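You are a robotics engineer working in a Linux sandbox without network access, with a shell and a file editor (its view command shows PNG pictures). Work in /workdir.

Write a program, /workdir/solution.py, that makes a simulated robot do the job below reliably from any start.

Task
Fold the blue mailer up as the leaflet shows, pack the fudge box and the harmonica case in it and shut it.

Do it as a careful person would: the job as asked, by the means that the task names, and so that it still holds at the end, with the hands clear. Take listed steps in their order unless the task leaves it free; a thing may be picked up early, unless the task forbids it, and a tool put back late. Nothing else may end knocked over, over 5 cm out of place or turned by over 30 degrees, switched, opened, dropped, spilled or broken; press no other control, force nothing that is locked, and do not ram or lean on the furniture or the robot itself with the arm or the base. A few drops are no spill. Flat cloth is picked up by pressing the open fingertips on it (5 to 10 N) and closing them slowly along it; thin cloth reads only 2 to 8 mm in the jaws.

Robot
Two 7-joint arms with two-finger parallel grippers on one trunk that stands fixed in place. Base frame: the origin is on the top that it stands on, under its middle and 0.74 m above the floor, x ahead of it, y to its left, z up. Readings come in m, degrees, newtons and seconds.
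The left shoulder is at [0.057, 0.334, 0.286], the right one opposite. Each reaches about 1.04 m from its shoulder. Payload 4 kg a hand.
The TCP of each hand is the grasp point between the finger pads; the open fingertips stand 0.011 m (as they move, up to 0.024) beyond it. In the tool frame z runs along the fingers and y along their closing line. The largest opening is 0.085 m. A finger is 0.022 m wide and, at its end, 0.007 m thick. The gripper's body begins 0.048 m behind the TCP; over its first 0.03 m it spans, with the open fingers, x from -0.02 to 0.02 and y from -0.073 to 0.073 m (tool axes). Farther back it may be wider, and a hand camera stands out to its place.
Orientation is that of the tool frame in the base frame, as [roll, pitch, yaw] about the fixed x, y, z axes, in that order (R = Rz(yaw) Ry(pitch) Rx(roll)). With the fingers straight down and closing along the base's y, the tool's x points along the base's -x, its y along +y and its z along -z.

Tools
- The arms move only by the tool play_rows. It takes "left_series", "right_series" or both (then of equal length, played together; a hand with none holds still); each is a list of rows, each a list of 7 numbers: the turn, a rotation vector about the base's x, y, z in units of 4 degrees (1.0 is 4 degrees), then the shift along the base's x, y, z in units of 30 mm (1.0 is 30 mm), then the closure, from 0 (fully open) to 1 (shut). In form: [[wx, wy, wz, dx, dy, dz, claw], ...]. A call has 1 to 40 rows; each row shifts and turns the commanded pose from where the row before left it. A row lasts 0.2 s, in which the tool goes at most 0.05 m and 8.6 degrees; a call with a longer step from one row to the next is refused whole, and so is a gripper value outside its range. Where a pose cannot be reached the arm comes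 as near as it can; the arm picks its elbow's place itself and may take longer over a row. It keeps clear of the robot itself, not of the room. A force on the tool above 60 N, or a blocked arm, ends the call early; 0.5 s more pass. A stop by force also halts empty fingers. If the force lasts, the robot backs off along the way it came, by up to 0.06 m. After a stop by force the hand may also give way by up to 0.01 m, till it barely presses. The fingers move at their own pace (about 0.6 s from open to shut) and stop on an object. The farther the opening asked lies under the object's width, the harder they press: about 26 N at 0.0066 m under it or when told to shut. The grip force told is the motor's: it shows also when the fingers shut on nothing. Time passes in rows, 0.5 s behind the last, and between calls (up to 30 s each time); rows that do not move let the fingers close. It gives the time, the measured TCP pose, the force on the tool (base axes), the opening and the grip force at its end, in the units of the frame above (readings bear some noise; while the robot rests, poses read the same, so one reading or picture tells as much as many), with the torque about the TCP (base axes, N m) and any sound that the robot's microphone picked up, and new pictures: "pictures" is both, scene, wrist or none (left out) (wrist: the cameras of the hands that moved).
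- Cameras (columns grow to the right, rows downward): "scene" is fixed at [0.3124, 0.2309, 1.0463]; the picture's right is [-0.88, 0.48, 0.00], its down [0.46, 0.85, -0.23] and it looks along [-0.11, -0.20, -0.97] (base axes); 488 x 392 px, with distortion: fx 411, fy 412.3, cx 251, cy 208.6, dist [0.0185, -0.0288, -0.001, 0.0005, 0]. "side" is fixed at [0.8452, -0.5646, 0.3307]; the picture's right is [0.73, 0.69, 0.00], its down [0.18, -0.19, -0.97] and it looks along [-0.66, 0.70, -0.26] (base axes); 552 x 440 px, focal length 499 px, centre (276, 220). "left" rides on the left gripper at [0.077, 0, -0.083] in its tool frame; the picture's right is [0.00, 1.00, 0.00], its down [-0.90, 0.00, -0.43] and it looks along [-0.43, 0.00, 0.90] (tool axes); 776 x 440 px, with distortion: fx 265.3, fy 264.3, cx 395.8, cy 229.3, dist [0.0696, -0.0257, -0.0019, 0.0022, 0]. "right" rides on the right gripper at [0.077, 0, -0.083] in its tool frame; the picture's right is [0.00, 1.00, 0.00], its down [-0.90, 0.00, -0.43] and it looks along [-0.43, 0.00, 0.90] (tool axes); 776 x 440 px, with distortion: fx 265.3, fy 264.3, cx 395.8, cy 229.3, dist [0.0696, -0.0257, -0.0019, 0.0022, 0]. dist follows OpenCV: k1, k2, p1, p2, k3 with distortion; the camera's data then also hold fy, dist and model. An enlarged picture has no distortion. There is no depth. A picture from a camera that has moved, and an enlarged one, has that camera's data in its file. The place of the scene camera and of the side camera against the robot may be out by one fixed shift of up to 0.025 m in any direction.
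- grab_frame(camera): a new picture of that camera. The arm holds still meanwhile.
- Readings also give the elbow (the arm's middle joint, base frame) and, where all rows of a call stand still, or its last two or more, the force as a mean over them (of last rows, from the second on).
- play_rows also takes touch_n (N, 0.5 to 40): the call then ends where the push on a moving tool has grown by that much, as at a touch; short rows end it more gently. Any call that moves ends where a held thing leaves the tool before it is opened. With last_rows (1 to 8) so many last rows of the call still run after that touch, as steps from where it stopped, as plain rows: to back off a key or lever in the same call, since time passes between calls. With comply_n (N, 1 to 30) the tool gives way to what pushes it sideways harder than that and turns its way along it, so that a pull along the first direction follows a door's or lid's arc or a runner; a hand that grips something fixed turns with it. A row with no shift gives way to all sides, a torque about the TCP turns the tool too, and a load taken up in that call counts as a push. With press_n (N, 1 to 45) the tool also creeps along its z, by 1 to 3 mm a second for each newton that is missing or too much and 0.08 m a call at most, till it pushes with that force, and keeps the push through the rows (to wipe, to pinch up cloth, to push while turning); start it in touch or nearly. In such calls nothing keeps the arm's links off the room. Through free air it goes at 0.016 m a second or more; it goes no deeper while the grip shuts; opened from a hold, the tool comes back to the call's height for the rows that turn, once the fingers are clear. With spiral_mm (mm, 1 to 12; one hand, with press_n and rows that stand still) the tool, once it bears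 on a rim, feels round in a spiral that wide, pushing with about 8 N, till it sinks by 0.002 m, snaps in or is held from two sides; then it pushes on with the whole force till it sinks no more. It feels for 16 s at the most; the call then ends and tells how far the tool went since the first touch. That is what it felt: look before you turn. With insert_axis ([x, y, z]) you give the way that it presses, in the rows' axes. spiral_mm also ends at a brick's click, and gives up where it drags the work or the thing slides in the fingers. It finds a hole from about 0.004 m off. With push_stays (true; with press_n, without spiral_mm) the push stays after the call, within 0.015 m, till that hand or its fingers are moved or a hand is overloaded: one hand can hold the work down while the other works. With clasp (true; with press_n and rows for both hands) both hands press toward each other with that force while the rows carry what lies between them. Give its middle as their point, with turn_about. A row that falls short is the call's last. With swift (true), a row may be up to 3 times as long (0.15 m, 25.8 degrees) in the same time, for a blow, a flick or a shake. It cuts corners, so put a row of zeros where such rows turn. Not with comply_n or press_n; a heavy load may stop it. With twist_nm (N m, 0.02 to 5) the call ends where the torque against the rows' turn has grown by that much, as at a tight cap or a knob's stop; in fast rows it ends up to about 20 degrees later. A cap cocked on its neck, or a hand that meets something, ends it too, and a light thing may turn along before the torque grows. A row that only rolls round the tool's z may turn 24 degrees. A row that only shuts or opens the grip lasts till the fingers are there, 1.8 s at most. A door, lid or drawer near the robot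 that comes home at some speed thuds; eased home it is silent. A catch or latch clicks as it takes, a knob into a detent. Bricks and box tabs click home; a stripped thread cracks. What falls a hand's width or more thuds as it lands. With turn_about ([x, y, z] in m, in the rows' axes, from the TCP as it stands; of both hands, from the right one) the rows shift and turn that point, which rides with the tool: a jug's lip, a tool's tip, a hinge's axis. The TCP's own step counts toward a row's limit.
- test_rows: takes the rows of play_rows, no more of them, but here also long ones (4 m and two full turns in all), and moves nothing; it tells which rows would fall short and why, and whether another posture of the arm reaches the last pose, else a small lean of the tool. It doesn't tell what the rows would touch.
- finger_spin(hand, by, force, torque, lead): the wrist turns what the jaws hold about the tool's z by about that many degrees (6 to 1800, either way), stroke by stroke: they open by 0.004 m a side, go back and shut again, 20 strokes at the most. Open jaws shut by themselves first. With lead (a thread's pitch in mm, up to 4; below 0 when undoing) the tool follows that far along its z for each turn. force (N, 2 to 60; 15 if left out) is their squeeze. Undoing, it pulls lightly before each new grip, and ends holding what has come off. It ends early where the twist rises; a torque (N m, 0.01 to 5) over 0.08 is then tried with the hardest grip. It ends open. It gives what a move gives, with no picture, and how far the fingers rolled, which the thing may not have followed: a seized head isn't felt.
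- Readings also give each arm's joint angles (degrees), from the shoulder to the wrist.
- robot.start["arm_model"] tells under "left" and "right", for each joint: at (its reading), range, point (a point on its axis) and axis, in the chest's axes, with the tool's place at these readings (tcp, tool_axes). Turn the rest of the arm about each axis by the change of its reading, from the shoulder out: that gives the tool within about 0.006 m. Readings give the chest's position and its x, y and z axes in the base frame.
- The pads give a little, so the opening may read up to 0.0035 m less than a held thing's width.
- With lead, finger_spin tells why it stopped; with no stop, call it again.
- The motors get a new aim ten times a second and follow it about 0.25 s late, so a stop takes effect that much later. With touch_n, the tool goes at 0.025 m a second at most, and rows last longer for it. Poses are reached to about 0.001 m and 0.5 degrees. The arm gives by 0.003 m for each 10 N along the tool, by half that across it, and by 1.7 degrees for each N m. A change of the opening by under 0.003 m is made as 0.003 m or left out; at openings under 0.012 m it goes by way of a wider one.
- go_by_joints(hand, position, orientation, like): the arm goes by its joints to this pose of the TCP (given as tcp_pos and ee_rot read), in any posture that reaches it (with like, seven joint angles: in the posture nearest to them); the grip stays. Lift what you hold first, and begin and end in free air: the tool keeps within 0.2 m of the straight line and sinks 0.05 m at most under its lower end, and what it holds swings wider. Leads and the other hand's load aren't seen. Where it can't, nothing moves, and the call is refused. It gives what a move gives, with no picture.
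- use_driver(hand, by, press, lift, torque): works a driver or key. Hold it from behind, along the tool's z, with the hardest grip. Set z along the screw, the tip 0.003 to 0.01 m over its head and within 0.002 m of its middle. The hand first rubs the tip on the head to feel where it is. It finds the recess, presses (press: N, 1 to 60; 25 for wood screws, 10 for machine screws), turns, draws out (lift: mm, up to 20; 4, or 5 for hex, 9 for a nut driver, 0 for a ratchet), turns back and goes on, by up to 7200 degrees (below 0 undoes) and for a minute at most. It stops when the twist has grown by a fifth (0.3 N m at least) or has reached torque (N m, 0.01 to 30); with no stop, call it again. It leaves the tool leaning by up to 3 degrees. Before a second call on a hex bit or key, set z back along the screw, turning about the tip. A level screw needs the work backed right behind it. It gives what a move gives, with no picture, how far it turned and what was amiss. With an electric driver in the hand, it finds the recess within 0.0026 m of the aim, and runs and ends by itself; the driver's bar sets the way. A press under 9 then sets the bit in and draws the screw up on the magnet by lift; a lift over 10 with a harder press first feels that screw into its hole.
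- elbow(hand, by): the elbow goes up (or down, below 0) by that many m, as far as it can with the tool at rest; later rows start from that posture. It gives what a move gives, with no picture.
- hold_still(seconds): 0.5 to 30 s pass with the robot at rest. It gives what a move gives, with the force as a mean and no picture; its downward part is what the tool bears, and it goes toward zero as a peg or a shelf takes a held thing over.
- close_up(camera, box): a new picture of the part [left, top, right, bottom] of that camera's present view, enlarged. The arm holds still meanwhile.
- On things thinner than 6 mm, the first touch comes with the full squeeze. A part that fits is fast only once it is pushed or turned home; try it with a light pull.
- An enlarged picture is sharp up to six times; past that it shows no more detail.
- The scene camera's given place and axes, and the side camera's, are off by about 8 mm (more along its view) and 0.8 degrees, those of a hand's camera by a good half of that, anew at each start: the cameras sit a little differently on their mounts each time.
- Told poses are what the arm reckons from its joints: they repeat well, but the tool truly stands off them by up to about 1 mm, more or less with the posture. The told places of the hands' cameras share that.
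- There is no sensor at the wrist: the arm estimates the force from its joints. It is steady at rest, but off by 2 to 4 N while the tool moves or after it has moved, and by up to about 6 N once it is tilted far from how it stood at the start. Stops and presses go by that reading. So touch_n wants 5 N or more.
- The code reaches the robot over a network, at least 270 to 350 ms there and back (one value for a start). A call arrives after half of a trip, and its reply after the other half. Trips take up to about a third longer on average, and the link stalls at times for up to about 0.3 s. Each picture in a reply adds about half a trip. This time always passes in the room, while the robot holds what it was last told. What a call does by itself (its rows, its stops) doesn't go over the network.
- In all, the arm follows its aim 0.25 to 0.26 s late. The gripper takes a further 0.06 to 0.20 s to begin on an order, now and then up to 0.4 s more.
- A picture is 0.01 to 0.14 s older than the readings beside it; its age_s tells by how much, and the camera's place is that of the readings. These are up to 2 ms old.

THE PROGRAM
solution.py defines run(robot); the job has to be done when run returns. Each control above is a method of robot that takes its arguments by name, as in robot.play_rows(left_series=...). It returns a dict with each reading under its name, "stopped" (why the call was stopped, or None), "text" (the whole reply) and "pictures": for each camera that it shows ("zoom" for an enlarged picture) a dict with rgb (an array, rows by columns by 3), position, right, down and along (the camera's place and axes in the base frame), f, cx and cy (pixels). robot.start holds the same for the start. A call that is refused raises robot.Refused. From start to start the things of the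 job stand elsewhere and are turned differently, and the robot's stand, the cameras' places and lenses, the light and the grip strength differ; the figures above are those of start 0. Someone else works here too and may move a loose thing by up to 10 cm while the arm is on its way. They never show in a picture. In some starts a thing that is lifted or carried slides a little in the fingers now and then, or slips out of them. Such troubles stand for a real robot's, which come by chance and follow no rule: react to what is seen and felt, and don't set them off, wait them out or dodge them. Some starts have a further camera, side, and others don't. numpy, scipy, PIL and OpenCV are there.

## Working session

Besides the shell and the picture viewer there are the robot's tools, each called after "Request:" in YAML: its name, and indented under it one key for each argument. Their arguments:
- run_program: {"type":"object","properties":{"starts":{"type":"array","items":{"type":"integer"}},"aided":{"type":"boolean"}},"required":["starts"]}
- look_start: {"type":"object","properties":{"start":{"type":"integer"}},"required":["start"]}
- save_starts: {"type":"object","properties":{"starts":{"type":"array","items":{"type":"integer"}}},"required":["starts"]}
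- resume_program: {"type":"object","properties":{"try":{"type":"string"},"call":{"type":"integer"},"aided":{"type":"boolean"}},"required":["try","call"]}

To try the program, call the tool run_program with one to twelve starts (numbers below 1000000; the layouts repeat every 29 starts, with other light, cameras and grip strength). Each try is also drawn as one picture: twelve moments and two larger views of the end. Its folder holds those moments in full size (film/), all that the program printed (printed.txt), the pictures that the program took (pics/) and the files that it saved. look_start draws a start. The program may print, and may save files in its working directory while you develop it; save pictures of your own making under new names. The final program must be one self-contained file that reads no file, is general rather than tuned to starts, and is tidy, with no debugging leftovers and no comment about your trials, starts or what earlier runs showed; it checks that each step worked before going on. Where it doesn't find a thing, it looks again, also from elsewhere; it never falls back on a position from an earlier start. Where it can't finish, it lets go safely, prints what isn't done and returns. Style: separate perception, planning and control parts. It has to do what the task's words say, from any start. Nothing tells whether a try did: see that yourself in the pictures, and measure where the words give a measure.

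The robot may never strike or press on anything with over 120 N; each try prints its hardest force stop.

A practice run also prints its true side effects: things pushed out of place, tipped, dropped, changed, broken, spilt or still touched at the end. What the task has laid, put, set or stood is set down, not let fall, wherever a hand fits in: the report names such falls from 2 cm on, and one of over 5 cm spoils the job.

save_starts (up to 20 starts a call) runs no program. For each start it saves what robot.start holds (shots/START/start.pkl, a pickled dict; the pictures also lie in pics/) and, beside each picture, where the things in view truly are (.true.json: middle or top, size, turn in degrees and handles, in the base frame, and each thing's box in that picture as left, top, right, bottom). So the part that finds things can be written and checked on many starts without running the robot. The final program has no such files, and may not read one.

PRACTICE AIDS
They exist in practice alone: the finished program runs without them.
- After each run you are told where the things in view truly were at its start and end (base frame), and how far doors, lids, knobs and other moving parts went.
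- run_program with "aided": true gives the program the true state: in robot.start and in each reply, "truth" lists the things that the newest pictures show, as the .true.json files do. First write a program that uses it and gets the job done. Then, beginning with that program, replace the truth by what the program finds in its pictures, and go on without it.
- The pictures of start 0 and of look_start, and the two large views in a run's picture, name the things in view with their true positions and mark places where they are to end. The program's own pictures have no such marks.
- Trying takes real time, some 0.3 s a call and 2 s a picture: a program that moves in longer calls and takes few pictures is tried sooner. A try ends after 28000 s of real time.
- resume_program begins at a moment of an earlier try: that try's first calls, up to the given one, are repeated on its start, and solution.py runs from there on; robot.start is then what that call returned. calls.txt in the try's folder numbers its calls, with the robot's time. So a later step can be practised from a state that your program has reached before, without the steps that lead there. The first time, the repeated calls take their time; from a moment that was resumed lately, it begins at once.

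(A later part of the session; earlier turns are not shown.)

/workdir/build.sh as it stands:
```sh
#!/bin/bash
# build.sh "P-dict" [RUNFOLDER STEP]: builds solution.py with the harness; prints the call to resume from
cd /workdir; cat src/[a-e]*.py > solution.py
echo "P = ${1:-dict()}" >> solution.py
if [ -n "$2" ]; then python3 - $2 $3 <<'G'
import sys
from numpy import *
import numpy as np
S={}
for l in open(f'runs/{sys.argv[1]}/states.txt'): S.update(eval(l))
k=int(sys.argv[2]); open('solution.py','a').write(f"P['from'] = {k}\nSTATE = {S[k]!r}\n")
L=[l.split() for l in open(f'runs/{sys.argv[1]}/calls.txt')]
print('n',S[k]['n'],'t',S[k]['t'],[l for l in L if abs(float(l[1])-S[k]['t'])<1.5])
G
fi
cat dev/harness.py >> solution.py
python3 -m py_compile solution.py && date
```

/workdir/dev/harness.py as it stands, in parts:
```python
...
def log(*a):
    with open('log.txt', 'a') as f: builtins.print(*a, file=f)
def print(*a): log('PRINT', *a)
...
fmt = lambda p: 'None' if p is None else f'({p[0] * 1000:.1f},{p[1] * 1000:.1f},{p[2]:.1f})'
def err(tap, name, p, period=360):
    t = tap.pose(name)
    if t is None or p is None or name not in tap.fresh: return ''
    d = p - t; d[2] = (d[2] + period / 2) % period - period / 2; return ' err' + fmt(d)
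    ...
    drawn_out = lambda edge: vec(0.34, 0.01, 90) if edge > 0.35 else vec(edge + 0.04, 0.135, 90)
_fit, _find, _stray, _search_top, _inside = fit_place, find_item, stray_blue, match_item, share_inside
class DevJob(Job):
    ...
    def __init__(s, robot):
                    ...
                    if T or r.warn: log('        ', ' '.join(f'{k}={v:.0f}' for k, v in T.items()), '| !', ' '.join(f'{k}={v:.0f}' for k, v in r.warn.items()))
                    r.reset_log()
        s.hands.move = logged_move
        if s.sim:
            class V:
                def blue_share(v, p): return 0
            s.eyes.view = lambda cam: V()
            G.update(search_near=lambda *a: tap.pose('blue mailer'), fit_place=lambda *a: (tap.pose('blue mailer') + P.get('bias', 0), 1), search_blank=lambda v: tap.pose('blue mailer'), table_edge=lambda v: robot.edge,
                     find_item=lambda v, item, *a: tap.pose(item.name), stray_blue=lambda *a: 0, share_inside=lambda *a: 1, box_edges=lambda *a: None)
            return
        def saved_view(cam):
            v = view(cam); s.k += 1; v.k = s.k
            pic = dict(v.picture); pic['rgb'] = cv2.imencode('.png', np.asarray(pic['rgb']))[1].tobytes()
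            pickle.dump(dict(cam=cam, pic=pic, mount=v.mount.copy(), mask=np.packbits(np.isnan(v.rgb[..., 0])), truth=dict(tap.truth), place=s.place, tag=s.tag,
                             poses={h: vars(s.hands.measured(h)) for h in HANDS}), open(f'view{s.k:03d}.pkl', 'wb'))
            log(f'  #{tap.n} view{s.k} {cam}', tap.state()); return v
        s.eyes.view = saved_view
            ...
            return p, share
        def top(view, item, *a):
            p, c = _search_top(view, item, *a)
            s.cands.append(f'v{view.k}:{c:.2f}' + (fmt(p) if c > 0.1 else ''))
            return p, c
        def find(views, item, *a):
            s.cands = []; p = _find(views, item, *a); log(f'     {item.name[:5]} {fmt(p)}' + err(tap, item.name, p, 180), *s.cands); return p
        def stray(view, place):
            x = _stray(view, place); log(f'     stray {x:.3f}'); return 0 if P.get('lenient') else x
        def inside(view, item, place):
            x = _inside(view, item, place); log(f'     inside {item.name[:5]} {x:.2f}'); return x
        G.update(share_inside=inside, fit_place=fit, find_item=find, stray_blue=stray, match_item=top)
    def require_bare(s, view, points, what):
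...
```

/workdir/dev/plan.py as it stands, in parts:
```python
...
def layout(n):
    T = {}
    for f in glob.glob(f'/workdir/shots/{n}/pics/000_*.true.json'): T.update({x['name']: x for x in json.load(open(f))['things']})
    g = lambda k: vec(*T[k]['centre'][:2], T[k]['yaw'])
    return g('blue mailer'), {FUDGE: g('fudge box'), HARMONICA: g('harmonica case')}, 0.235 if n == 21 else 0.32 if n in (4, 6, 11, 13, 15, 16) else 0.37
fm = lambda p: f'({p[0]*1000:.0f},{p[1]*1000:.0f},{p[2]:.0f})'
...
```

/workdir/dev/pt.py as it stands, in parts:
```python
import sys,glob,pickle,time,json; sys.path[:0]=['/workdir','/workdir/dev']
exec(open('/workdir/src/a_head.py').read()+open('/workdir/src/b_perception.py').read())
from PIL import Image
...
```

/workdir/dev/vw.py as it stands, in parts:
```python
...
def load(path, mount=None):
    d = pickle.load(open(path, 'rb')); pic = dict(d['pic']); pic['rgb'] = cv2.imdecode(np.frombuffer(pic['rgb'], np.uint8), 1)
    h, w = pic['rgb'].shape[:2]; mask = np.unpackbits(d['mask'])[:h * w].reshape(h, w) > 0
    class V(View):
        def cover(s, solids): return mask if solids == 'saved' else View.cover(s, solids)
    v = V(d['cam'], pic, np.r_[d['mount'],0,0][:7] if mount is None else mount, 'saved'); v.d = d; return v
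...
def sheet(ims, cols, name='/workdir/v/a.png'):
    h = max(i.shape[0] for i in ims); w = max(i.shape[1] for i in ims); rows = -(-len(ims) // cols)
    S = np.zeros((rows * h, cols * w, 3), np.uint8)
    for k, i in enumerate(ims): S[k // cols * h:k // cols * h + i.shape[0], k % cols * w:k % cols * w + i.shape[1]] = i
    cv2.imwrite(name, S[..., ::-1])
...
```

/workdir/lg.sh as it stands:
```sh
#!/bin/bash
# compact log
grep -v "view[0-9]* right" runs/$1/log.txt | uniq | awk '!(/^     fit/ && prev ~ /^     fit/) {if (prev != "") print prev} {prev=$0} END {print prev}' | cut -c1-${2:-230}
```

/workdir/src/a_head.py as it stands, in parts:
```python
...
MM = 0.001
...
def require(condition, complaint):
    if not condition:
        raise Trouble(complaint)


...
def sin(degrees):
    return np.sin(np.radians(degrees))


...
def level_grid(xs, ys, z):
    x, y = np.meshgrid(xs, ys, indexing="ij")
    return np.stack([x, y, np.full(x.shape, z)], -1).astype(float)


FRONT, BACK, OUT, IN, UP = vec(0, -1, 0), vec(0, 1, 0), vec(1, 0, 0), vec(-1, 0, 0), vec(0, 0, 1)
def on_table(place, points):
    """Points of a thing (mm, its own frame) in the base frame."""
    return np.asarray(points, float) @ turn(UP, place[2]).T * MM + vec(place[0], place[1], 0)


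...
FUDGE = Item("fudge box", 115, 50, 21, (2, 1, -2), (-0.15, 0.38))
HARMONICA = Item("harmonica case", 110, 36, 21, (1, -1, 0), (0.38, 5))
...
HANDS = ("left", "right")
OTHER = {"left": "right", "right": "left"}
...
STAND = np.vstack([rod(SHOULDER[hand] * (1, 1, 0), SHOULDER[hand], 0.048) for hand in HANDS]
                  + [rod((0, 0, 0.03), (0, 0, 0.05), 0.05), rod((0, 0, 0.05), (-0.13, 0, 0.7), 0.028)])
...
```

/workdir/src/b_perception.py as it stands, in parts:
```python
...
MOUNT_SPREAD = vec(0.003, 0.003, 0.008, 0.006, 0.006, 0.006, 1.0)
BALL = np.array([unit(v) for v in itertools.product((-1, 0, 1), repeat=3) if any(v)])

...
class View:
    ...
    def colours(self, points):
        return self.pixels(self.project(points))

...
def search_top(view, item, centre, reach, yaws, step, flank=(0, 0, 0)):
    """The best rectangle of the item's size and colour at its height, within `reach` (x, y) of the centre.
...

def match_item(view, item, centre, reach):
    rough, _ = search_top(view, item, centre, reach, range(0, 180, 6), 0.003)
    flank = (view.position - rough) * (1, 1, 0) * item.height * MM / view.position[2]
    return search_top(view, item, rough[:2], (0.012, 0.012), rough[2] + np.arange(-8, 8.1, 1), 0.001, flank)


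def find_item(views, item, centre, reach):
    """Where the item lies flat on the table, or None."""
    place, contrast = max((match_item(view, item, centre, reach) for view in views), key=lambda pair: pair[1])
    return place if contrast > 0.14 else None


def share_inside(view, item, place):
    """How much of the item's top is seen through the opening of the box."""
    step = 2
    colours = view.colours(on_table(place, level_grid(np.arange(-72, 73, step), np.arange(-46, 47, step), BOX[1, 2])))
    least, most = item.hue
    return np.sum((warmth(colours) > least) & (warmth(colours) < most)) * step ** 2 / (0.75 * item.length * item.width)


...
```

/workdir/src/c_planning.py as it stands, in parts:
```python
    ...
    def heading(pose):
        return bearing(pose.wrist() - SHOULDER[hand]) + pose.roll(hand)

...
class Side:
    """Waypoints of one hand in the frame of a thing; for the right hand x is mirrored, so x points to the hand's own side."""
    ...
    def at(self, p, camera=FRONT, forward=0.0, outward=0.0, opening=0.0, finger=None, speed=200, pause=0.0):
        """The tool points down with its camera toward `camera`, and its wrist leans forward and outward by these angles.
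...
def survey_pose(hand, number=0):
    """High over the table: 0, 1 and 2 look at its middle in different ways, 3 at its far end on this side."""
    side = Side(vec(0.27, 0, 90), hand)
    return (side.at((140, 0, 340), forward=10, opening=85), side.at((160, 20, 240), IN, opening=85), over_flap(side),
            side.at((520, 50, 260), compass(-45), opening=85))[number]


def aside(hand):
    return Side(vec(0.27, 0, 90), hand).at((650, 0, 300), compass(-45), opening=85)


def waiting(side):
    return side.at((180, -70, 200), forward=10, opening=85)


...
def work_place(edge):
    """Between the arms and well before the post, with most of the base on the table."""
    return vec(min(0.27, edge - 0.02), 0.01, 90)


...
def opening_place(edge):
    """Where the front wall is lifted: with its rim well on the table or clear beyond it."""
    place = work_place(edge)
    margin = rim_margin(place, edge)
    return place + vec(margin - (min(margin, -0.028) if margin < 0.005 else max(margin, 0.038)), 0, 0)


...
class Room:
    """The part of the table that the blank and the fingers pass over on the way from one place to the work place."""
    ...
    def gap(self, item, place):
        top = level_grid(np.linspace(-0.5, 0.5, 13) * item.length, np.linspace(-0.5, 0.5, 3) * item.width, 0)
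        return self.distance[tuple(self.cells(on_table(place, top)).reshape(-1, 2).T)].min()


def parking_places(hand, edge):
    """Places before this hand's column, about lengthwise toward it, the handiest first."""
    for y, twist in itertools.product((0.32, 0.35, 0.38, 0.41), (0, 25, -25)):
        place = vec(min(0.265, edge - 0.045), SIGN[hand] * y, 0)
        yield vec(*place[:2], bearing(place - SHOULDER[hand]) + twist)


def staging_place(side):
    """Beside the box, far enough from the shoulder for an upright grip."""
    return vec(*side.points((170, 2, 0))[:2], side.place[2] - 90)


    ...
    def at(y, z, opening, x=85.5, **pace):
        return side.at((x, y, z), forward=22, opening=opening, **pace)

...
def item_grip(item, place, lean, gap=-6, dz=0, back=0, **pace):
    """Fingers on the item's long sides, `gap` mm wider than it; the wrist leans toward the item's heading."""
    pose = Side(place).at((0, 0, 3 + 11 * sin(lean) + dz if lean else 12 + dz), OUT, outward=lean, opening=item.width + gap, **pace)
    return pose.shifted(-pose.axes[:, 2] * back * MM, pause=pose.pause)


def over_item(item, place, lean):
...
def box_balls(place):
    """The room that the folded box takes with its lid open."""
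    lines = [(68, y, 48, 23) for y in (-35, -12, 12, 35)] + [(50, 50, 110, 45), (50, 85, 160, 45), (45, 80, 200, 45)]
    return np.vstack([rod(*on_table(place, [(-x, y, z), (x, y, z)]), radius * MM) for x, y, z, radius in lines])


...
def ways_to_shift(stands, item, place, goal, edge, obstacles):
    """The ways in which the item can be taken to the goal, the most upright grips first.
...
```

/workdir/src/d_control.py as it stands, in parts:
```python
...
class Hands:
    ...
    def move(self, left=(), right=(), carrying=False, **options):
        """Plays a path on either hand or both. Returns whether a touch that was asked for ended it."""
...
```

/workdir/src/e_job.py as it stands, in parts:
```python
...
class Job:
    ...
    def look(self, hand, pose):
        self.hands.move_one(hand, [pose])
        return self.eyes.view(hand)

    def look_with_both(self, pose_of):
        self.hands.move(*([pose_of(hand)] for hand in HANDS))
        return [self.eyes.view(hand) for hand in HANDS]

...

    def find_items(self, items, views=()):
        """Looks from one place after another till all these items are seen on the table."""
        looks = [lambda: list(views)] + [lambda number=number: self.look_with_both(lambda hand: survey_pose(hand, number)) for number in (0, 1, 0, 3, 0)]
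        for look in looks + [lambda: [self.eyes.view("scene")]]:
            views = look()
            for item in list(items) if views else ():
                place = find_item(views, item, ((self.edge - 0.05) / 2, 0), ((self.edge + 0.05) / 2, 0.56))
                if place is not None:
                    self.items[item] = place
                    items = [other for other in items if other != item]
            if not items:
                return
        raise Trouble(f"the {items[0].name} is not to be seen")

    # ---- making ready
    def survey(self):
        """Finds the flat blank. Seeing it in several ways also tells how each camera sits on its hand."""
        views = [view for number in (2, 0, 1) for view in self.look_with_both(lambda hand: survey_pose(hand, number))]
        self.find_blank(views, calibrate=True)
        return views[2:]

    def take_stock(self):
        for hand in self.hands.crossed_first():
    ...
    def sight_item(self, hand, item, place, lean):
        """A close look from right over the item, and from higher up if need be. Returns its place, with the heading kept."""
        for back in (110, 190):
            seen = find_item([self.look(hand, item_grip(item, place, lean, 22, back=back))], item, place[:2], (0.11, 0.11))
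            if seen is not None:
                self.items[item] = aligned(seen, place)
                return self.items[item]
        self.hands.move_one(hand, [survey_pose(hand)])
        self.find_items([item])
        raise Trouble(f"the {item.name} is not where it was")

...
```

```bash
cd /workdir && for d in runs/061_* runs/065_* runs/068_*; do echo "$d: $(grep -m2 '^     \(fudge\|harmo\)' $d/log.txt | sed 's/([-0-9.,]*)//g3' | tr '\n' '|' | tr -s ' ')"; done; cat dev/vw.py | head -60; cat dev/reg.py
```

```text
runs/061_start101:  fudge (269.5,-341.9,117.0) err(1.5,0.1,0.0) v3:0.27 v4:0.42 v5:0.09 v6:0.38| harmo (226.5,325.3,114.0) err(-2.5,0.3,1.0) v3:0.49 v4:0.47 v5:0.46 v6:0.03|
runs/061_start102:  fudge (180.1,-386.3,166.0) err(-0.9,-1.3,1.0) v3:0.30 v4:0.27 v5:0.03 v6:0.26| harmo (8.7,172.6,94.0) err(0.7,0.6,0.0) v3:0.41 v4:0.41 v5:0.55 v6:0.03|
runs/061_start104:  fudge (223.3,-379.2,51.0) err(-1.7,-0.2,0.0) v3:0.16 v4:0.33 v5:0.05 v6:0.29| harmo (256.1,281.9,41.0) err(2.1,-2.1,-1.0) v3:0.46 v4:0.48 v5:0.44 v6:0.02|
runs/061_start107:  fudge (214.3,-388.7,13.0) err(-4.7,0.3,-1.0) v3:0.33 v4:0.38 v5:0.08 v6:0.35| harmo (191.7,363.9,167.0) err(0.7,-0.1,0.0) v3:0.47 v4:0.44 v5:0.46 v6:0.04|
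runs/061_start110:  fudge (178.5,-207.8,165.0) err(-1.5,-1.8,0.0) v3:0.40 v4:0.45 v5:0.07 v6:0.43| harmo (284.8,414.0,97.0) err(-0.2,0.0,0.0) v3:0.50 v4:0.42 v5:0.46 v6:0.07|
runs/061_start87:  fudge (220.2,-310.3,156.0) err(1.2,-0.3,0.0) v3:0.31 v4:0.39 v5:0.05 v6:0.39| harmo (253.6,391.4,128.0) err(-3.4,0.4,1.0) v3:0.52 v4:0.46 v5:0.46 v6:0.07|
runs/061_start88:  fudge (138.8,-212.1,159.0) err(0.8,-0.1,0.0) v3:0.46 v4:0.43 v5:0.05 v6:0.52| harmo (252.3,434.6,45.0) err(-2.7,-0.4,0.0) v3:0.52 v4:0.39 v5:0.43 v6:0.07|
runs/061_start90:  fudge (168.2,-402.2,65.0) err(-1.8,0.8,0.0) v3:0.32 v4:0.38 v5:0.07 v6:0.36| harmo (195.9,249.5,167.0) err(-0.1,-0.5,0.0) v3:0.47 v4:0.47 v5:0.49 v6:0.03|
runs/061_start92:  fudge (255.2,-306.2,29.0) err(-1.8,0.8,0.0) v3:0.50 v4:0.52 v5:0.03 v6:0.48| harmo (288.7,264.7,4.0) err(0.7,-3.3,0.0) v3:0.38 v4:0.38 v5:0.43 v6:0.03|
runs/061_start94:  fudge (226.6,-319.4,112.0) err(-0.4,0.6,0.0) v3:0.35 v4:0.37 v5:0.06 v6:0.34| harmo (206.5,437.6,164.0) err(-1.5,-3.4,0.0) v3:0.37 v4:0.29 v5:0.34 v6:0.06|
runs/061_start96:  fudge (72.4,-207.8,148.0) err(0.4,-0.8,0.0) v3:0.38 v4:0.27 v5:0.07 v6:0.46| harmo (252.8,402.7,96.0) err(-2.2,-1.3,0.0) v3:0.53 v4:0.42 v5:0.49 v6:0.07|
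runs/061_start99:  fudge (185.1,-355.8,39.0) err(0.1,-1.8,0.0) v3:0.27 v4:0.39 v5:0.00 v6:0.45| harmo (284.7,326.4,147.0) err(-1.3,0.4,0.0) v3:0.49 v4:0.44 v5:0.45 v6:0.03|
runs/065_start101:  fudge (269.5,-341.9,117.0) err(1.5,0.1,0.0) v3:0.27 v4:0.42 v5:0.09 v6:0.38| harmo (226.5,325.3,114.0) err(-2.5,0.3,1.0) v3:0.49 v4:0.47 v5:0.46 v6:0.02|
runs/065_start111:  fudge (253.9,-376.6,173.0) err(-4.1,-1.6,0.0) v3:0.26 v4:0.37 v5:0.04 v6:0.36| harmo (318.9,239.0,88.0) err(1.9,1.0,0.0) v3:0.27 v4:0.41 v5:0.43 v6:0.04|
runs/065_start113:  fudge (192.7,-399.8,70.0) err(-2.3,0.2,0.0) v3:0.32 v4:0.33 v5:0.06 v6:0.32| harmo (258.4,363.0,5.0) err(1.4,0.0,-1.0) v3:0.50 v4:0.41 v5:0.46 v6:0.02|
runs/065_start114:  fudge (269.6,-319.0,84.0) err(-1.4,1.0,0.0) v3:0.37 v4:0.43 v5:0.07 v6:0.37| harmo (277.3,397.0,91.0) err(-0.7,-0.0,0.0) v3:0.53 v4:0.37 v5:0.48 v6:0.07|
runs/065_start115:  fudge (258.5,-298.5,103.0) err(1.5,-1.5,1.0) v3:0.29 v4:0.38 v5:0.06 v6:0.44| harmo (161.4,431.1,134.0) err(-3.6,-0.9,0.0) v3:0.39 v4:0.36 v5:0.39 v6:0.07|
runs/065_start66:  fudge (210.6,-349.1,92.0) err(-0.4,0.9,1.0) v3:0.42 v4:0.47 v5:0.02 v6:0.44| harmo (280.3,411.3,76.0) err(-2.7,-0.7,1.0) v3:0.42 v4:0.29 v5:0.32 v6:0.06|
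runs/065_start68:  fudge (96.0,-208.0,55.0) err(0.0,1.0,0.0) v3:0.35 v4:0.42 v5:0.01 v6:0.52| harmo (180.9,354.0,0.0) err(0.9,-1.0,0.0) v3:0.47 v4:0.44 v5:0.39 v6:0.06|
runs/065_start69:  fudge (13.2,-135.6,157.0) err(1.2,0.4,0.0) v3:0.37 v4:0.43 v5:0.01 v6:0.49| harmo (201.6,475.0,138.0) err(-0.4,-4.0,0.0) v3:0.31 v4:0.15 v5:0.24 v6:0.06|
runs/065_start90:  fudge (168.4,-401.2,65.0) err(-1.6,1.8,0.0) v3:0.32 v4:0.38 v5:0.06 v6:0.36| harmo (196.7,249.2,167.0) err(0.7,-0.8,0.0) v3:0.48 v4:0.47 v5:0.48 v6:0.02|
runs/065_start92:  fudge (255.2,-306.2,29.0) err(-1.8,0.8,0.0) v3:0.50 v4:0.52 v5:0.03 v6:0.48| harmo (288.6,265.7,4.0) err(0.6,-2.3,0.0) v3:0.38 v4:0.38 v5:0.43 v6:0.03|
runs/068_start21:  fudge (100.3,-194.6,158.0) err(-1.7,0.4,0.0) v3:0.24 v4:0.29 v5:-1.00 v6:0.37| fudge (102.7,-196.7,157.0) err(0.7,-1.7,-1.0) v7:0.32|
runs/068_start50:  fudge (99.9,-195.1,157.0) err(-2.1,-0.1,-1.0) v3:0.30 v4:0.33 v5:-1.00 v6:0.41| fudge (103.9,-195.7,157.0) err(1.9,-0.7,-1.0) v7:0.36|
"""offline helpers: load saved views"""
import sys, glob, pickle, cv2, numpy as np
exec(''.join(open(f).read() for f in sorted(glob.glob('/workdir/src/[a-c]*.py'))))
np.set_printoptions(precision=3, suppress=True, linewidth=200)
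def load(path, mount=None):
    d = pickle.load(open(path, 'rb')); pic = dict(d['pic']); pic['rgb'] = cv2.imdecode(np.frombuffer(pic['rgb'], np.uint8), 1)
    h, w = pic['rgb'].shape[:2]; mask = np.unpackbits(d['mask'])[:h * w].reshape(h, w) > 0
    class V(View):
        def cover(s, solids): return mask if solids == 'saved' else View.cover(s, solids)
    v = V(d['cam'], pic, np.r_[d['mount'],0,0][:7] if mount is None else mount, 'saved'); v.d = d; return v
def tpose(v, name):
    m = v.d['truth'].get(name); return None if m is None else vec(m['centre'][0], m['centre'][1], m['yaw'])
def show(v, scale=1, mask=True):
    im = np.asarray(v.picture['rgb']).astype(float).copy()
    if mask: m = np.isnan(v.rgb[..., 0]); im[m] = im[m] * .6 + vec(70, 0, 70)
    return cv2.resize(np.clip(im, 0, 255).astype(np.uint8), None, fx=scale, fy=scale, interpolation=cv2.INTER_AREA if scale < 1 else cv2.INTER_CUBIC)
def sheet(ims, cols, name='/workdir/v/a.png'):
    h = max(i.shape[0] for i in ims); w = max(i.shape[1] for i in ims); rows = -(-len(ims) // cols)
    S = np.zeros((rows * h, cols * w, 3), np.uint8)
    for k, i in enumerate(ims): S[k // cols * h:k // cols * h + i.shape[0], k % cols * w:k % cols * w + i.shape[1]] = i
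    cv2.imwrite(name, S[..., ::-1])
if __name__ == '__main__':
    folder = sys.argv[1]; ks = [int(k) for k in sys.argv[2].split(',')]; sc = float(sys.argv[3]) if len(sys.argv) > 3 else 1
    sheet([show(load(f'/workdir/runs/{folder}/view{k:03d}.pkl'), sc) for k in ks], int(sys.argv[4]) if len(sys.argv) > 4 else 2)
"""offline regression of the perception on saved views"""
import os; os.environ['OMP_NUM_THREADS']='1'; os.environ['OPENBLAS_NUM_THREADS']='1'
exec(open('/workdir/dev/vw.py').read().split("if __name__")[0])
import re, warnings; warnings.simplefilter('ignore'); cv2.setNumThreads(1)
from multiprocessing import Pool
def e3(p,T,per=360):
    e=p-T; e[2]=(e[2]+per/2)%per-per/2; return e*(1000,1000,1)
f3=lambda e:'(%.0f,%.0f,%.0f)'%tuple(e)
def one(folder):
    V=[load(f) for f in sorted(glob.glob(folder+'/view*.pkl'))]; out=[os.path.basename(folder)]
    mounts={h:np.zeros(7) for h in HANDS}; S=V[:6]
    for v in S: v.mount=mounts[v.camera]
    sights=[(v,flat_edges(HALF_BLANK)) for v in S]; r,_=fit_place(sights,search_blank(S),.02); p,sh=fit_place(sights,r,.016,True)
    for v in V[6:]: v.mount=mounts.get(v.camera,v.mount)
    edge=table_edge(S[4:]); out.append(f'B{f3(e3(p,tpose(S[5],"blue mailer")))}{sh:.2f} e{edge*1000:.0f}')
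    if 'i' in MODE:
      for item in ITEMS:
        T=tpose(S[5],item.name); c=[]
        for v in S[2:]:
            c.append(match_item(v,item,((edge-.05)/2,0),((edge+.05)/2,.56)))
        p,s=max(c,key=lambda a:a[1]); bad=[s for q,s in c if np.hypot(*(q-T)[:2])>.02]
        out.append(f'{item.name[0]}{s:.2f}{f3(e3(p,T,180))}x{max(bad+[0]):.2f}')
    F,Bx,I,N,St,Ba=[],[],[],[],[],[]
    for k,v in enumerate(V if 'I' not in MODE else []):
        M=tpose(v,'blue mailer'); tag=v.d['tag']
        if v.d['place'] is None or v.camera not in HANDS: continue
        side=Side(v.d['place'],v.camera); at=lambda pose: np.linalg.norm(v.d['poses'][v.camera]['p']-pose.p)<.012
        T=v.d['truth']; nm=OTHER[v.camera]+' outer wall'
        if at(over_flap(side)) and not re.search('laying|wing',tag) and abs(T[nm].get('now',0))<3:
            s=[(v,flat_edges(FLAP_OUTLINE,[SIGN[v.camera]]))]; p,sh=fit_place(s,search_near(s,v.d['place'],.024),.006); F.append((*e3(p,M),sh))
            if 'front wall' in tag: Ba.append(v.blue_share(side.patch((88,110),(-101,-95))))
            if 'back wall up' in tag: Ba.append(v.blue_share(side.patch((88,110),(92,98))))
            if 'rolling' in tag: Ba+= [v.blue_share(side.patch((98,114),ys)) for ys in ((-74,-64),(64,74))]
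        if at(waiting(side)) and v.camera=='left' and k+1<len(V) and re.search('wing|pack|shut',tag):
            s=[(w,box_edges(w,v.d['place'])) for w in V[k:k+2]]; p,sh=fit_place(s,search_near(s,v.d['place'],.04),.006); Bx.append((*e3(p,M),sh)); out+=['[%.0f,%.0f,%.0f %.2f]'%Bx[-1]]*('b' in MODE)
            if 'shut' in tag and k+2==len(V): St=[stray_blue(w,p) for w in V[k:k+2]]
    for l in open(folder+'/log.txt'):
        m=re.match(r'     (fudge|harmo) (\S+).* v(\d+):',l)
        if m and l.count(' v')==1:
            item=FUDGE if m.group(1)=='fudge' else HARMONICA; v=V[int(m.group(3))-1]; T=tpose(v,item.name)
            if np.hypot(*(T-tpose(v,'blue mailer'))[:2])<.03 or 'i' not in MODE: continue
            p,c=match_item(v,item,T[:2],(.11,.11)); I.append((*e3(p,T,180),c))
    for v in (V if 'I' not in MODE else []):
        if 'packing' in v.d['tag'] and np.linalg.norm(v.d['poses'][v.camera]['p'][:2]-v.d['place'][:2])<.03:
            N.append('%.2f/%.2f'%tuple(share_inside(v,i,v.d['place']) for i in ITEMS))
    for n,A in (('flap',F),('box',Bx),('item',I)):
        if A: A=np.array(A); out.append(f'{n}({A[:,0].mean():.1f};{np.abs(A[:,0]).max():.1f},{np.abs(A[:,1]).max():.1f},{np.abs(A[:,2]).max():.1f}){A[:,3].min():.2f}')
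    out+=N+['s%.3f'%max(St+[0]),'b%.2f'%max(Ba+[0])]
    return ' '.join(out)
MODE=sys.argv[1]
if __name__=='__main__':
    fs=sorted(f for a in sys.argv[2:] for f in glob.glob('/workdir/runs/'+a))
    with Pool(os.cpu_count()) as P:
        for l in P.imap(one,fs): print(l,flush=True)
```

```bash
cd /workdir && ./lg.sh runs/068_start21 200 | head -50; python3 dev/vw.py runs/068_start21 3,5 0.9 1
```

```text
grep: runs/runs/068_start21/log.txt: No such file or directory
Traceback (most recent call last):
  File "/workdir/dev/vw.py", line 24, in <module>
    sheet([show(load(f'/workdir/runs/{folder}/view{k:03d}.pkl'), sc) for k in ks], int(sys.argv[4]) if len(sys.argv) > 4 else 2)
                ~~~~^^^^^^^^^^^^^^^^^^^^^^^^^^^^^^^^^^^^^^^^^^^
  File "/workdir/dev/vw.py", line 6, in load
    d = pickle.load(open(path, 'rb')); pic = dict(d['pic']); pic['rgb'] = cv2.imdecode(np.frombuffer(pic['rgb'], np.uint8), 1)
                    ~~~~^^^^^^^^^^^^
FileNotFoundError: [Errno 2] No such file or directory: '/workdir/runs/runs/068_start21/view003.pkl'
```

```bash
cd /workdir && ./lg.sh 068_start21 200 | head -40; python3 dev/vw.py 068_start21 3,5 0.9 1
```

```text
== 0 laying the blank ready #0 t=0
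  #4 view1 left M=109,151,2/88/0 
  #7 view3 left M=109,151,2/88/0 
  #10 view5 left M=109,151,2/88/0 
     fit (109.0,149.7,88.1) share 0.94 err(-0.0,-1.3,0.1)
     fudge (100.3,-194.6,158.0) err(-1.7,0.4,0.0) v3:0.24(98.1,-194.7,157.0) v4:0.29(100.3,-194.6,157.0) v5:-1.00 v6:0.37(100.3,-194.6,158.0)
     edge 0.2224056271045058 mounts {'left': [-2.7, 6.0, -8.2, 6.5, -5.5, 6.3, 0.2], 'right': [0.5, 4.0, 1.3, 2.2, 5.1, 2.1, 0.2]} q [[32, -3, -9, 120, 0, 63, 49], [38, -3, -4, 121, 0, 62, 48]]
   #14 test_rows: every row is in reach
  #15 t=50 L l[0,2,0]w73.5 r[1,1,-1]w85.2 M=109,151,2/88/0 
  #16 view7 left M=109,151,2/88/0 
     fudge (102.7,-196.7,157.0) err(0.7,-1.7,-1.0) v7:0.32(102.7,-196.7,157.0)
  #17 t=54 L l[-1,1,0]w73.5 r[1,1,0]w85.2 M=109,151,2/88/0 
  #18 t=56 L l[-2,2,0]w73.5 r[1,1,-1]w85.2 M=109,151,2/88/0 
  #19 view8 left M=109,151,2/88/0 
     fudge (62.4,-216.0,68.0) err(-39.6,-21.0,-90.0) v8:0.23(62.4,-216.0,68.0)
PRINT Trouble in laying the blank ready: the fudge box has been moved
  #20 t=61 L l[-1,1,-1]w85.2 r[1,1,0]w85.2 M=109,151,2/88/0 
  #25 view9 left M=109,151,2/88/0 
     fit (109.2,150.1,88.1) share 0.39 err(0.2,-0.9,0.1)
  #30 view11 left M=109,151,2/88/0 
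  #33 view13 left M=109,151,2/88/0 
  #36 view15 left M=109,151,2/88/0 
     fit (108.9,149.9,88.1) share 0.93 err(-0.1,-1.1,0.1)
     fudge (100.4,-194.6,158.0) err(-1.6,0.4,0.0) v13:0.24(97.8,-195.6,157.0) v14:0.24(99.7,-194.7,158.0) v15:-1.00 v16:0.37(100.4,-194.6,158.0)
     edge 0.22264306000752376 mounts {'left': [-3.0, 5.4, -8.1, 7.6, -5.7, 6.4, 0.2], 'right': [0.5, 3.7, 1.8, 2.5, 5.6, 2.9, 0.2]} q [[30, -3, -11, 121, -1, 62, 50], [30, -3, -11, 120, -1, 62, 49]]
   #40 test_rows: every row is in reach
  #41 t=114 L l[-1,2,-1]w71.1 r[0,4,0]w85.2 M=109,151,2/88/0 
  #42 view17 left M=109,151,2/88/0 
     fudge (101.9,-196.3,157.0) err(-0.1,-1.3,-1.0) v17:0.32(101.9,-196.3,157.0)
  #43 t=116 L l[-2,2,0]w71.1 r[0,4,0]w85.2 M=109,151,2/88/0 
  #44 t=118 L l[0,3,0]w71.1 r[0,4,0]w85.2 M=109,151,2/88/0 
  #45 view18 left M=109,151,2/88/0 
     fudge (61.2,-216.5,67.0) err(-40.8,-21.5,89.0) v18:0.24(61.2,-216.5,67.0)
PRINT Trouble in laying the blank ready: the fudge box has been moved
  #46 t=124 L l[0,1,-2]w85.2 r[0,4,0]w85.2 M=109,151,2/88/0 
PRINT Not done: laying the blank ready, lifting the front wall, creasing the back wall, standing the back wall up, standing the front wall up, turning in the left ears, turning in the right ears, roll
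== end #49 t=133 M=109,151,2/88/0  {'fudge box': [0.102, -0.195, 0.011], 'harmonica case': [0.004, 0.445, 0.011]}
```

View /workdir/v/a.png

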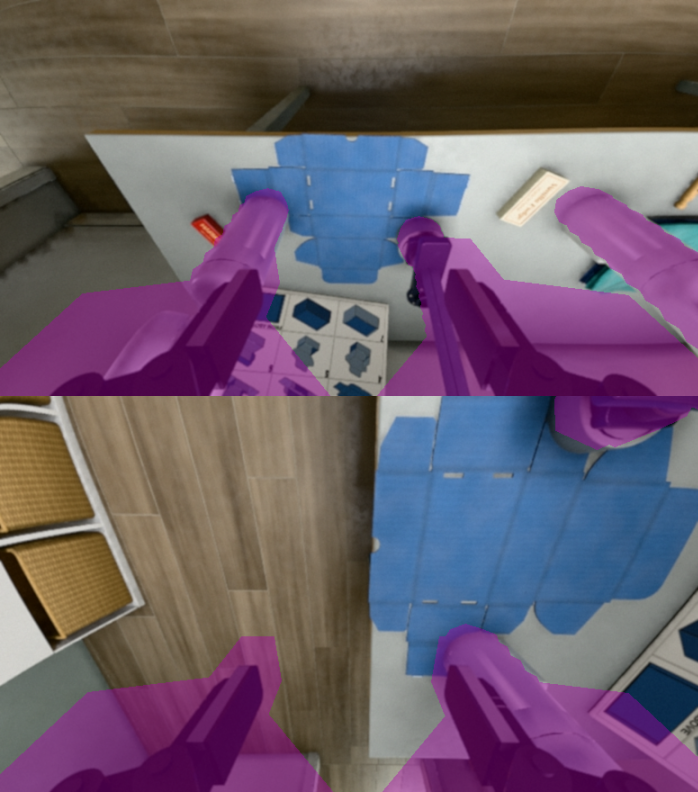

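```bash
cd /workdir && python3 - <<'E'
import json,glob,os,collections
names=collections.Counter()
for n in range(29):
    T={}
    for f in glob.glob(f'shots/{n}/pics/*.true.json'):
        for x in json.load(open(f))['things']:
            if not x['name'].startswith(('blue mailer','fudge box','harmonica case')): T[x['name']]=x
    print(n, [(k,[round(c*1000) for c in v.get('centre',v.get('top'))[:2]]) for k,v in T.items()])
E
ls shots/21/pics
```

```text
0 []
1 []
2 []
3 []
4 []
5 []
6 []
7 []
8 []
9 []
10 []
11 []
12 []
13 []
14 []
15 [('peg', [226, -690])]
16 []
17 []
18 []
19 []
20 []
21 []
22 [('peg', [326, -690])]
23 []
24 []
25 [('peg', [281, -700])]
26 []
27 []
28 []
000_left.json
000_left.png
000_left.true.json
000_right.json
000_right.png
000_right.true.json
000_scene.json
000_scene.png
000_scene.true.json
000_side.json
000_side.png
000_side.true.json
```

```bash
cd /workdir && cat > dev/tops.py <<'E'
exec(open('/workdir/dev/vw.py').read().split("if __name__")[0])
import os
ims=[]
seen=set()
for d in sorted(glob.glob('/workdir/runs/06[158]_start*'), reverse=True):
    n=int(d.split('start')[1])%29
    if n in seen or not os.path.exists(d+'/view004.pkl'): continue
    seen.add(n)
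    V=[load(d+f'/view{k:03d}.pkl') for k in (3,4,5,6)]
    g=level_grid(np.arange(0.44,-0.14,-0.004),np.arange(0.7,-0.8,-0.004),0.0)
    C=np.array([v.colours(g) for v in V]); 
    import warnings; warnings.simplefilter('ignore')
    im=np.nan_to_num(np.nanmedian(C,0)).clip(0,255).astype(np.uint8).copy()
    px=lambda p:(int((0.7-p[1])/.004),int((0.44-p[0])/.004))
    edge=0.225 if n==21 else 0.325 if n in (4,6,11,13,15,16) else 0.375
    for hand,item in (('left',HARMONICA),('right',FUDGE)):
        for pl in list(parking_places(hand,edge))[::9]:
            c=on_table(pl,[(s*item.length/2,t*item.width/2,0) for s,t in ((1,1),(1,-1),(-1,-1),(-1,1))])
            cv2.polylines(im,[np.array([px(p) for p in c])],True,(0,255,0),1)
    cv2.putText(im,str(n),(2,14),0,0.5,(255,255,0),1); ims.append((n,im))
sheet([i for _,i in sorted(ims,key=lambda a:a[0])],4)
print(sorted(seen))
E
python3 dev/tops.py
```

```text
[0, 1, 3, 5, 7, 8, 9, 10, 11, 12, 14, 15, 17, 20, 21, 23, 24, 26, 27, 28]
```

View /workdir/v/a.png

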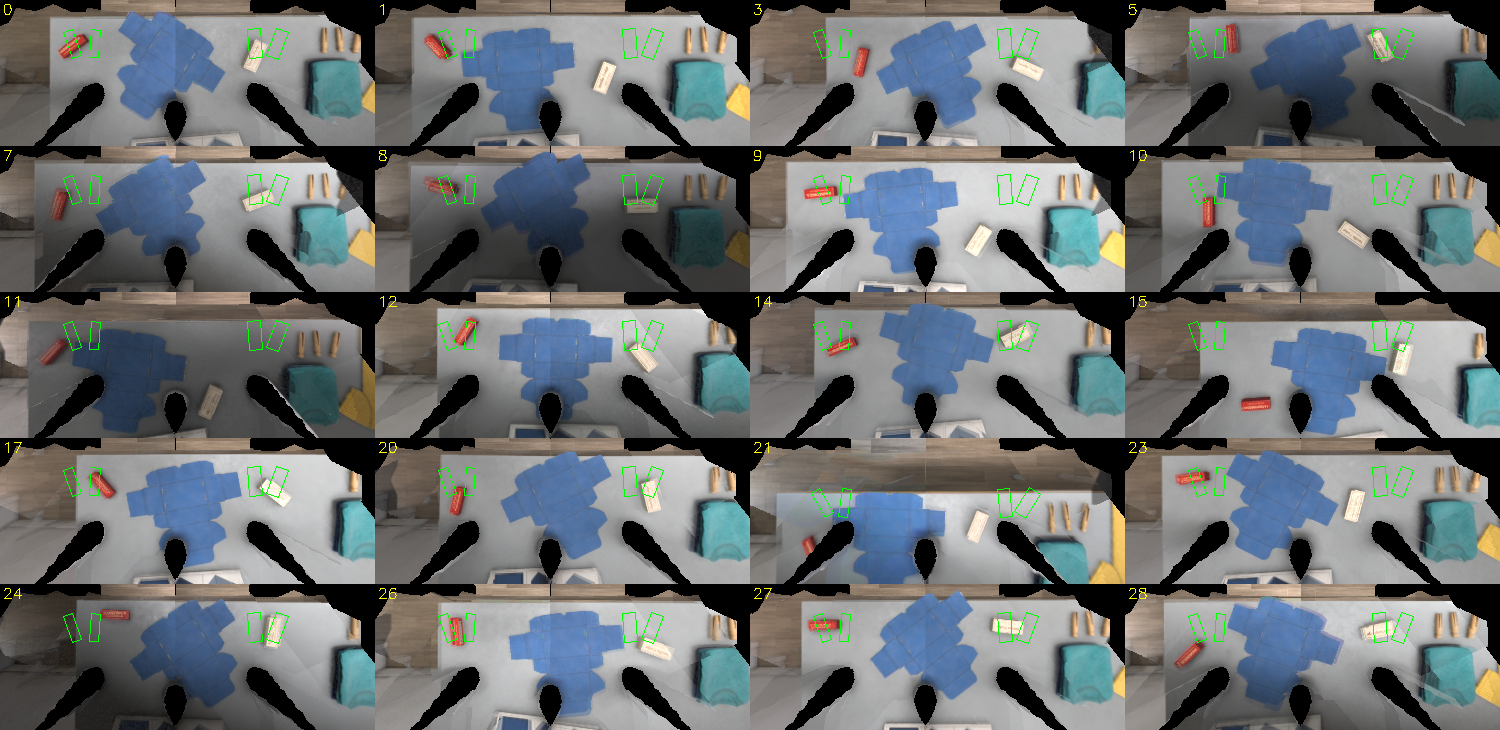

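```bash
cd /workdir && cp -r src old/src_069pre && python3 - <<'E'
import re
p='src/c_planning.py'; s=open(p).read()
s=s.replace('''    """Fingers on the item's long sides, `gap` mm wider than it; the wrist leans toward the item's heading."""
    pose = Side(place).at((0, 0, 3 + 11 * sin(lean) + dz if lean else 12 + dz), OUT, outward=lean, opening=item.width + gap, **pace)
''','''    """Fingers on the item's long sides, `gap` mm wider than it; the wrist leans toward the item's heading.
    A far lean, which an item close to the shoulder needs, takes it nearer to that end."""
    tips = (np.clip(4 * (lean - 33), 0, 30), 0, dz + (3 + 11 * sin(lean) if lean else 12))
    pose = Side(place).at(tips, OUT, outward=lean, opening=item.width + gap, **pace)
''')
open(p,'w').write(s)
E
sed -i 's/0.235 if n == 21/0.2225 if n == 21/' dev/plan.py; python3 dev/plan.py
```

```text
0 f(219,-310,-24) gap 35 handy 21 | h(257,391,-53) gap 76 handy 18 0.1s
1 f(138,-212,-21) gap 10 handy 36 PARK (265,-320,4) r36/-21>4 l0/-21>4 | h(255,435,45) gap 34 handy 9 0.3s
2 f(174,-298,-90) gap 10 handy None PARK (265,-320,4) r39/90>4 FAIL | h(246,406,-93) gap 90 handy 21 0.5s
3 f(170,-403,-115) gap 107 handy 39 PARK (265,-320,4) r39/-115>4 FAIL | h(196,250,-13) gap 0 handy 21 PARK (265,320,-4) l21/-13>-4 r0/-13>-4 0.5s
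4 f(123,-216,-155) gap 0 handy 27 PARK (265,-320,4) r27/25>4 l0/25>4 | h(204,455,-137) gap 94 handy 15 0.2s
5 f(257,-307,29) gap 18 handy 12 | h(288,268,4) gap 0 handy 6 PARK (265,320,-4) l9/4>-4 r0/4>-4 0.1s
6 f(69,-172,-34) gap 18 handy None PARK (265,-320,4) FAIL l0/-34>4 | h(257,479,123) gap 70 handy 12 0.3s
7 f(227,-320,112) gap 18 handy 30 | h(208,441,-16) gap 114 handy 21 0.1s
8 f(211,-350,-89) gap 52 handy 36 PARK (265,-320,4) r36/-89>4 FAIL | h(283,412,75) gap 94 handy 6 0.4s
9 f(72,-207,-32) gap 40 handy None PARK (265,-320,4) FAIL l0/148>-176 | h(255,404,96) gap 24 handy 21 0.3s
10 f(96,-209,55) gap 12 handy None PARK (265,-320,4) r27/55>4 l0/55>4 | h(180,355,180) gap 6 handy 27 PARK (265,380,12) l27/0>12 FAIL 0.5s
11 f(12,-136,157) gap 12 handy None PARK (265,-320,4) FAIL l0/157>-176 | h(202,479,-42) gap 26 handy 30 0.4s
12 f(185,-355,39) gap 56 handy 30 | h(286,326,147) gap 20 handy 6 0.1s
13 f(66,-151,-65) gap 0 handy None PARK (265,-320,4) FAIL l0/-65>4 | h(210,475,119) gap 61 handy 21 0.3s
14 f(268,-342,-63) gap 20 handy 15 | h(229,325,113) gap 8 handy 27 0.1s
15 f(181,-385,-15) gap 14 handy 27 | h(8,172,94) gap 0 handy None PARK (265,320,-4) FAIL r0/94>176 0.3s
16 f(198,-301,-93) gap 4 handy 48 PARK (265,-320,4) r36/87>4 l0/-93>4 | h(219,339,-155) gap 6 handy 21 PARK (265,320,-4) l21/25>-4 r0/-155>176 0.4s
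17 f(225,-379,-129) gap 63 handy 27 | h(254,284,-138) gap 0 handy 18 PARK (265,320,-4) l18/42>-4 r0/-138>176 0.2s
18 f(40,-151,-2) gap 0 handy None PARK (265,-320,4) r39/-2>4 l0/-2>4 | h(220,429,171) gap 58 handy 18 0.3s
19 f(4,-212,74) gap 50 handy None PARK (265,-320,4) r30/74>4 FAIL | h(236,364,4) gap 58 handy 15 0.4s
20 f(219,-389,14) gap 110 handy 21 | h(191,364,167) gap 74 handy 27 0.1sTraceback (most recent call last):
  File "/workdir/dev/plan.py", line 18, in <module>
    ws = [next(ways_to_shift({h: {h: survey_pose(h, 0), OTHER[h]: aside(OTHER[h])}}, item, items[item], goal, edge, STAND), None) for h in (hand, OTHER[hand])]
          ~~~~^^^^^^^^^^^^^^^^^^^^^^^^^^^^^^^^^^^^^^^^^^^^^^^^^^^^^^^^^^^^^^^^^^^^^^^^^^^^^^^^^^^^^^^^^^^^^^^^^^^^^^^^^^^^^^^^^^^
  File "<string>", line 963, in ways_to_shift
  File "<string>", line 963, in <genexpr>
TypeError: 'NoneType' object is not subscriptable
```

```bash
cd /workdir && cat > dev/l21.py <<'E'
exec(open('/workdir/dev/plan.py').read().split("if __name__ == '__main__':\n  for")[0])
place, items, edge = layout(21)
print('gap at start', Room(place, edge).gap(HARMONICA, items[HARMONICA]))
room = Room(opening_place(edge), edge); item = HARMONICA; hand = 'left'; p = items[item]
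print('gap ready', room.gap(item, p))
box = work_place(edge)
st = {hand: {hand: waiting(Side(box, hand)), OTHER[hand]: aside(OTHER[hand])}}
w = next(ways_to_shift(st, item, p, staging_place(Side(box, hand)), edge, np.vstack([STAND, box_balls(box)])), None)
print('stage', w and (w.lean, w.place, w.goal))
stands = {e: {e: survey_pose(e), OTHER[e]: aside(OTHER[e])} for e in (hand, OTHER[hand])}
for g in parking_places(hand, edge):
    w = next(ways_to_shift(stands, item, p, g, edge, STAND), None)
    w2 = next(ways_to_shift(st, item, g, staging_place(Side(box, hand)), edge, np.vstack([STAND, box_balls(box)])), None)
    print(fm(g), '%.0f' % (1000 * room.gap(item, g)), w and (w.hand, w.lean, fm(w.place), fm(w.goal)), w2 and (w2.lean, fm(w2.place), fm(w2.goal)))
E
python3 dev/l21.py
```

```text
gap at start 0.07111939
gap ready 0.16778296
stage (42, array([ 0.004,  0.445, 23.   ]), array([0.201, 0.18 , 0.   ]))
(178,320,-7) 0 ('left', 42, '(4,445,23)', '(178,320,-7)') (27, '(178,320,-7)', '(201,180,0)')
(178,320,18) 0 ('left', 42, '(4,445,23)', '(178,320,18)') (30, '(178,320,18)', '(201,180,0)')
(178,320,-32) 0 ('left', 42, '(4,445,23)', '(178,320,-32)') (30, '(178,320,-32)', '(201,180,0)')
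(178,350,8) 0 ('left', 42, '(4,445,23)', '(178,350,8)') (27, '(178,350,8)', '(201,180,0)')
(178,350,33) 0 ('left', 42, '(4,445,23)', '(178,350,33)') (30, '(178,350,33)', '(201,180,0)')
(178,350,-17) 0 ('left', 42, '(4,445,23)', '(178,350,-17)') (30, '(178,350,-17)', '(201,180,0)')
(178,380,21) 15 ('left', 42, '(4,445,23)', '(178,380,21)') (27, '(178,380,21)', '(201,180,0)')
(178,380,46) 25 ('left', 42, '(4,445,23)', '(178,380,46)') (27, '(178,380,46)', '(201,180,0)')
(178,380,-4) 0 ('left', 42, '(4,445,23)', '(178,380,-4)') (27, '(178,380,-4)', '(201,180,0)')
(178,410,32) 46 ('left', 42, '(4,445,23)', '(178,410,32)') (24, '(178,410,32)', '(201,180,0)')
(178,410,57) 42 ('left', 42, '(4,445,23)', '(178,410,57)') (24, '(178,410,57)', '(201,180,0)')
(178,410,7) 38 ('left', 42, '(4,445,23)', '(178,410,7)') (24, '(178,410,7)', '(201,180,0)')
```

```bash
cd /workdir && python3 - <<'E'
p='src/b_perception.py'; s=open(p).read()
old=s[s.index('def match_item('):s.index('def share_inside')]
new='''def match_item(view, item, centre, reach):
    """The place at which the item most likely lies flat on the table, and how much it stands out there."""
    rough, _ = search_top(view, item, centre, reach, range(0, 180, 6), 0.003)
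    flank = (view.position - rough) * (1, 1, 0) * item.height * MM / view.position[2]
    return search_top(view, item, rough[:2], (0.012, 0.012), rough[2] + np.arange(-8, 8.1, 1), 0.001, flank)


'''
s=s.replace(old,new)
s=s.replace('''BALL = np.array(''','''FAINT, PLAIN = 0.14, 0.25    # how much an item stands out where it is just to be seen, and where there is no doubt
BALL = np.array(''')
open(p,'w').write(s)

p='src/e_job.py'; s=open(p).read()
old=s[s.index('    def find_items('):s.index('    # ---- making ready')]
new='''    def looks_at_table(self):
        """Pictures from one place after another."""
        for number in (0, 3, 1):
            views = self.look_with_both(lambda hand: survey_pose(hand, number))
            self.hands.move(*([survey_pose(hand)] for hand in HANDS))
            yield views
        yield [self.eyes.view("scene")]

    def find_items(self, items, views=()):
        """Looks on till all these items are plain to see on the table; failing that, takes the best sight of each."""
        table = ((self.edge - 0.05) / 2, 0), ((self.edge + 0.05) / 2, 0.56)
        best = dict.fromkeys(items, (None, 0))
        for views in itertools.chain([views], self.looks_at_table()):
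            for item, view in itertools.product(items, views):
                best[item] = max(best[item], match_item(view, item, *table), key=lambda sight: sight[1])
            if all(contrast > PLAIN for _, contrast in best.values()):
                break
        for item, (place, contrast) in best.items():
            require(contrast > FAINT, f"the {item.name} is not to be seen")
            self.items[item] = place

'''
s=s.replace(old,new)
s=s.replace('''            seen = find_item([self.look(hand, item_grip(item, place, lean, 22, back=back))], item, place[:2], (0.11, 0.11))
            if seen is not None:
''','''            seen, contrast = match_item(self.look(hand, item_grip(item, place, lean, 22, back=back)), item, place[:2], (0.11, 0.11))
            if contrast > FAINT:
''')
open(p,'w').write(s)

p='src/c_planning.py'; s=open(p).read()
s=s.replace("(0.32, 0.35, 0.38, 0.41), (0, 25, -25)","(0.32, 0.35, 0.38, 0.41, 0.44), (0, 25, -25)")
open(p,'w').write(s)

p='dev/harness.py'; s=open(p).read()
s=s.replace("_fit, _find, _stray, _search_top, _inside = fit_place, find_item, stray_blue, match_item, share_inside","_fit, _stray, _search_top, _inside = fit_place, stray_blue, match_item, share_inside")
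s=s.replace("find_item=lambda v, item, *a: tap.pose(item.name),","match_item=lambda v, item, *a: (tap.pose(item.name), 1),")
old=s[s.index("        def top(view, item"):s.index("        def stray(view")]
new='''        def top(view, item, *a):
            p, c = _search_top(view, item, *a)
            if c > 0.1 or a[1][1] < 0.2: log(f'     {item.name[:5]} v{view.k}:{c:.2f} {fmt(p)}' + err(tap, item.name, p, 180))
            return p, c
'''
s=s.replace(old,new).replace("find_item=find, ","")
open(p,'w').write(s)
E
grep -n "find_item\b" src/*.py dev/harness.py; ./build.sh "dict(tries=3,live=1,moves=1)"
```

```text
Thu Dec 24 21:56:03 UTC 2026
```

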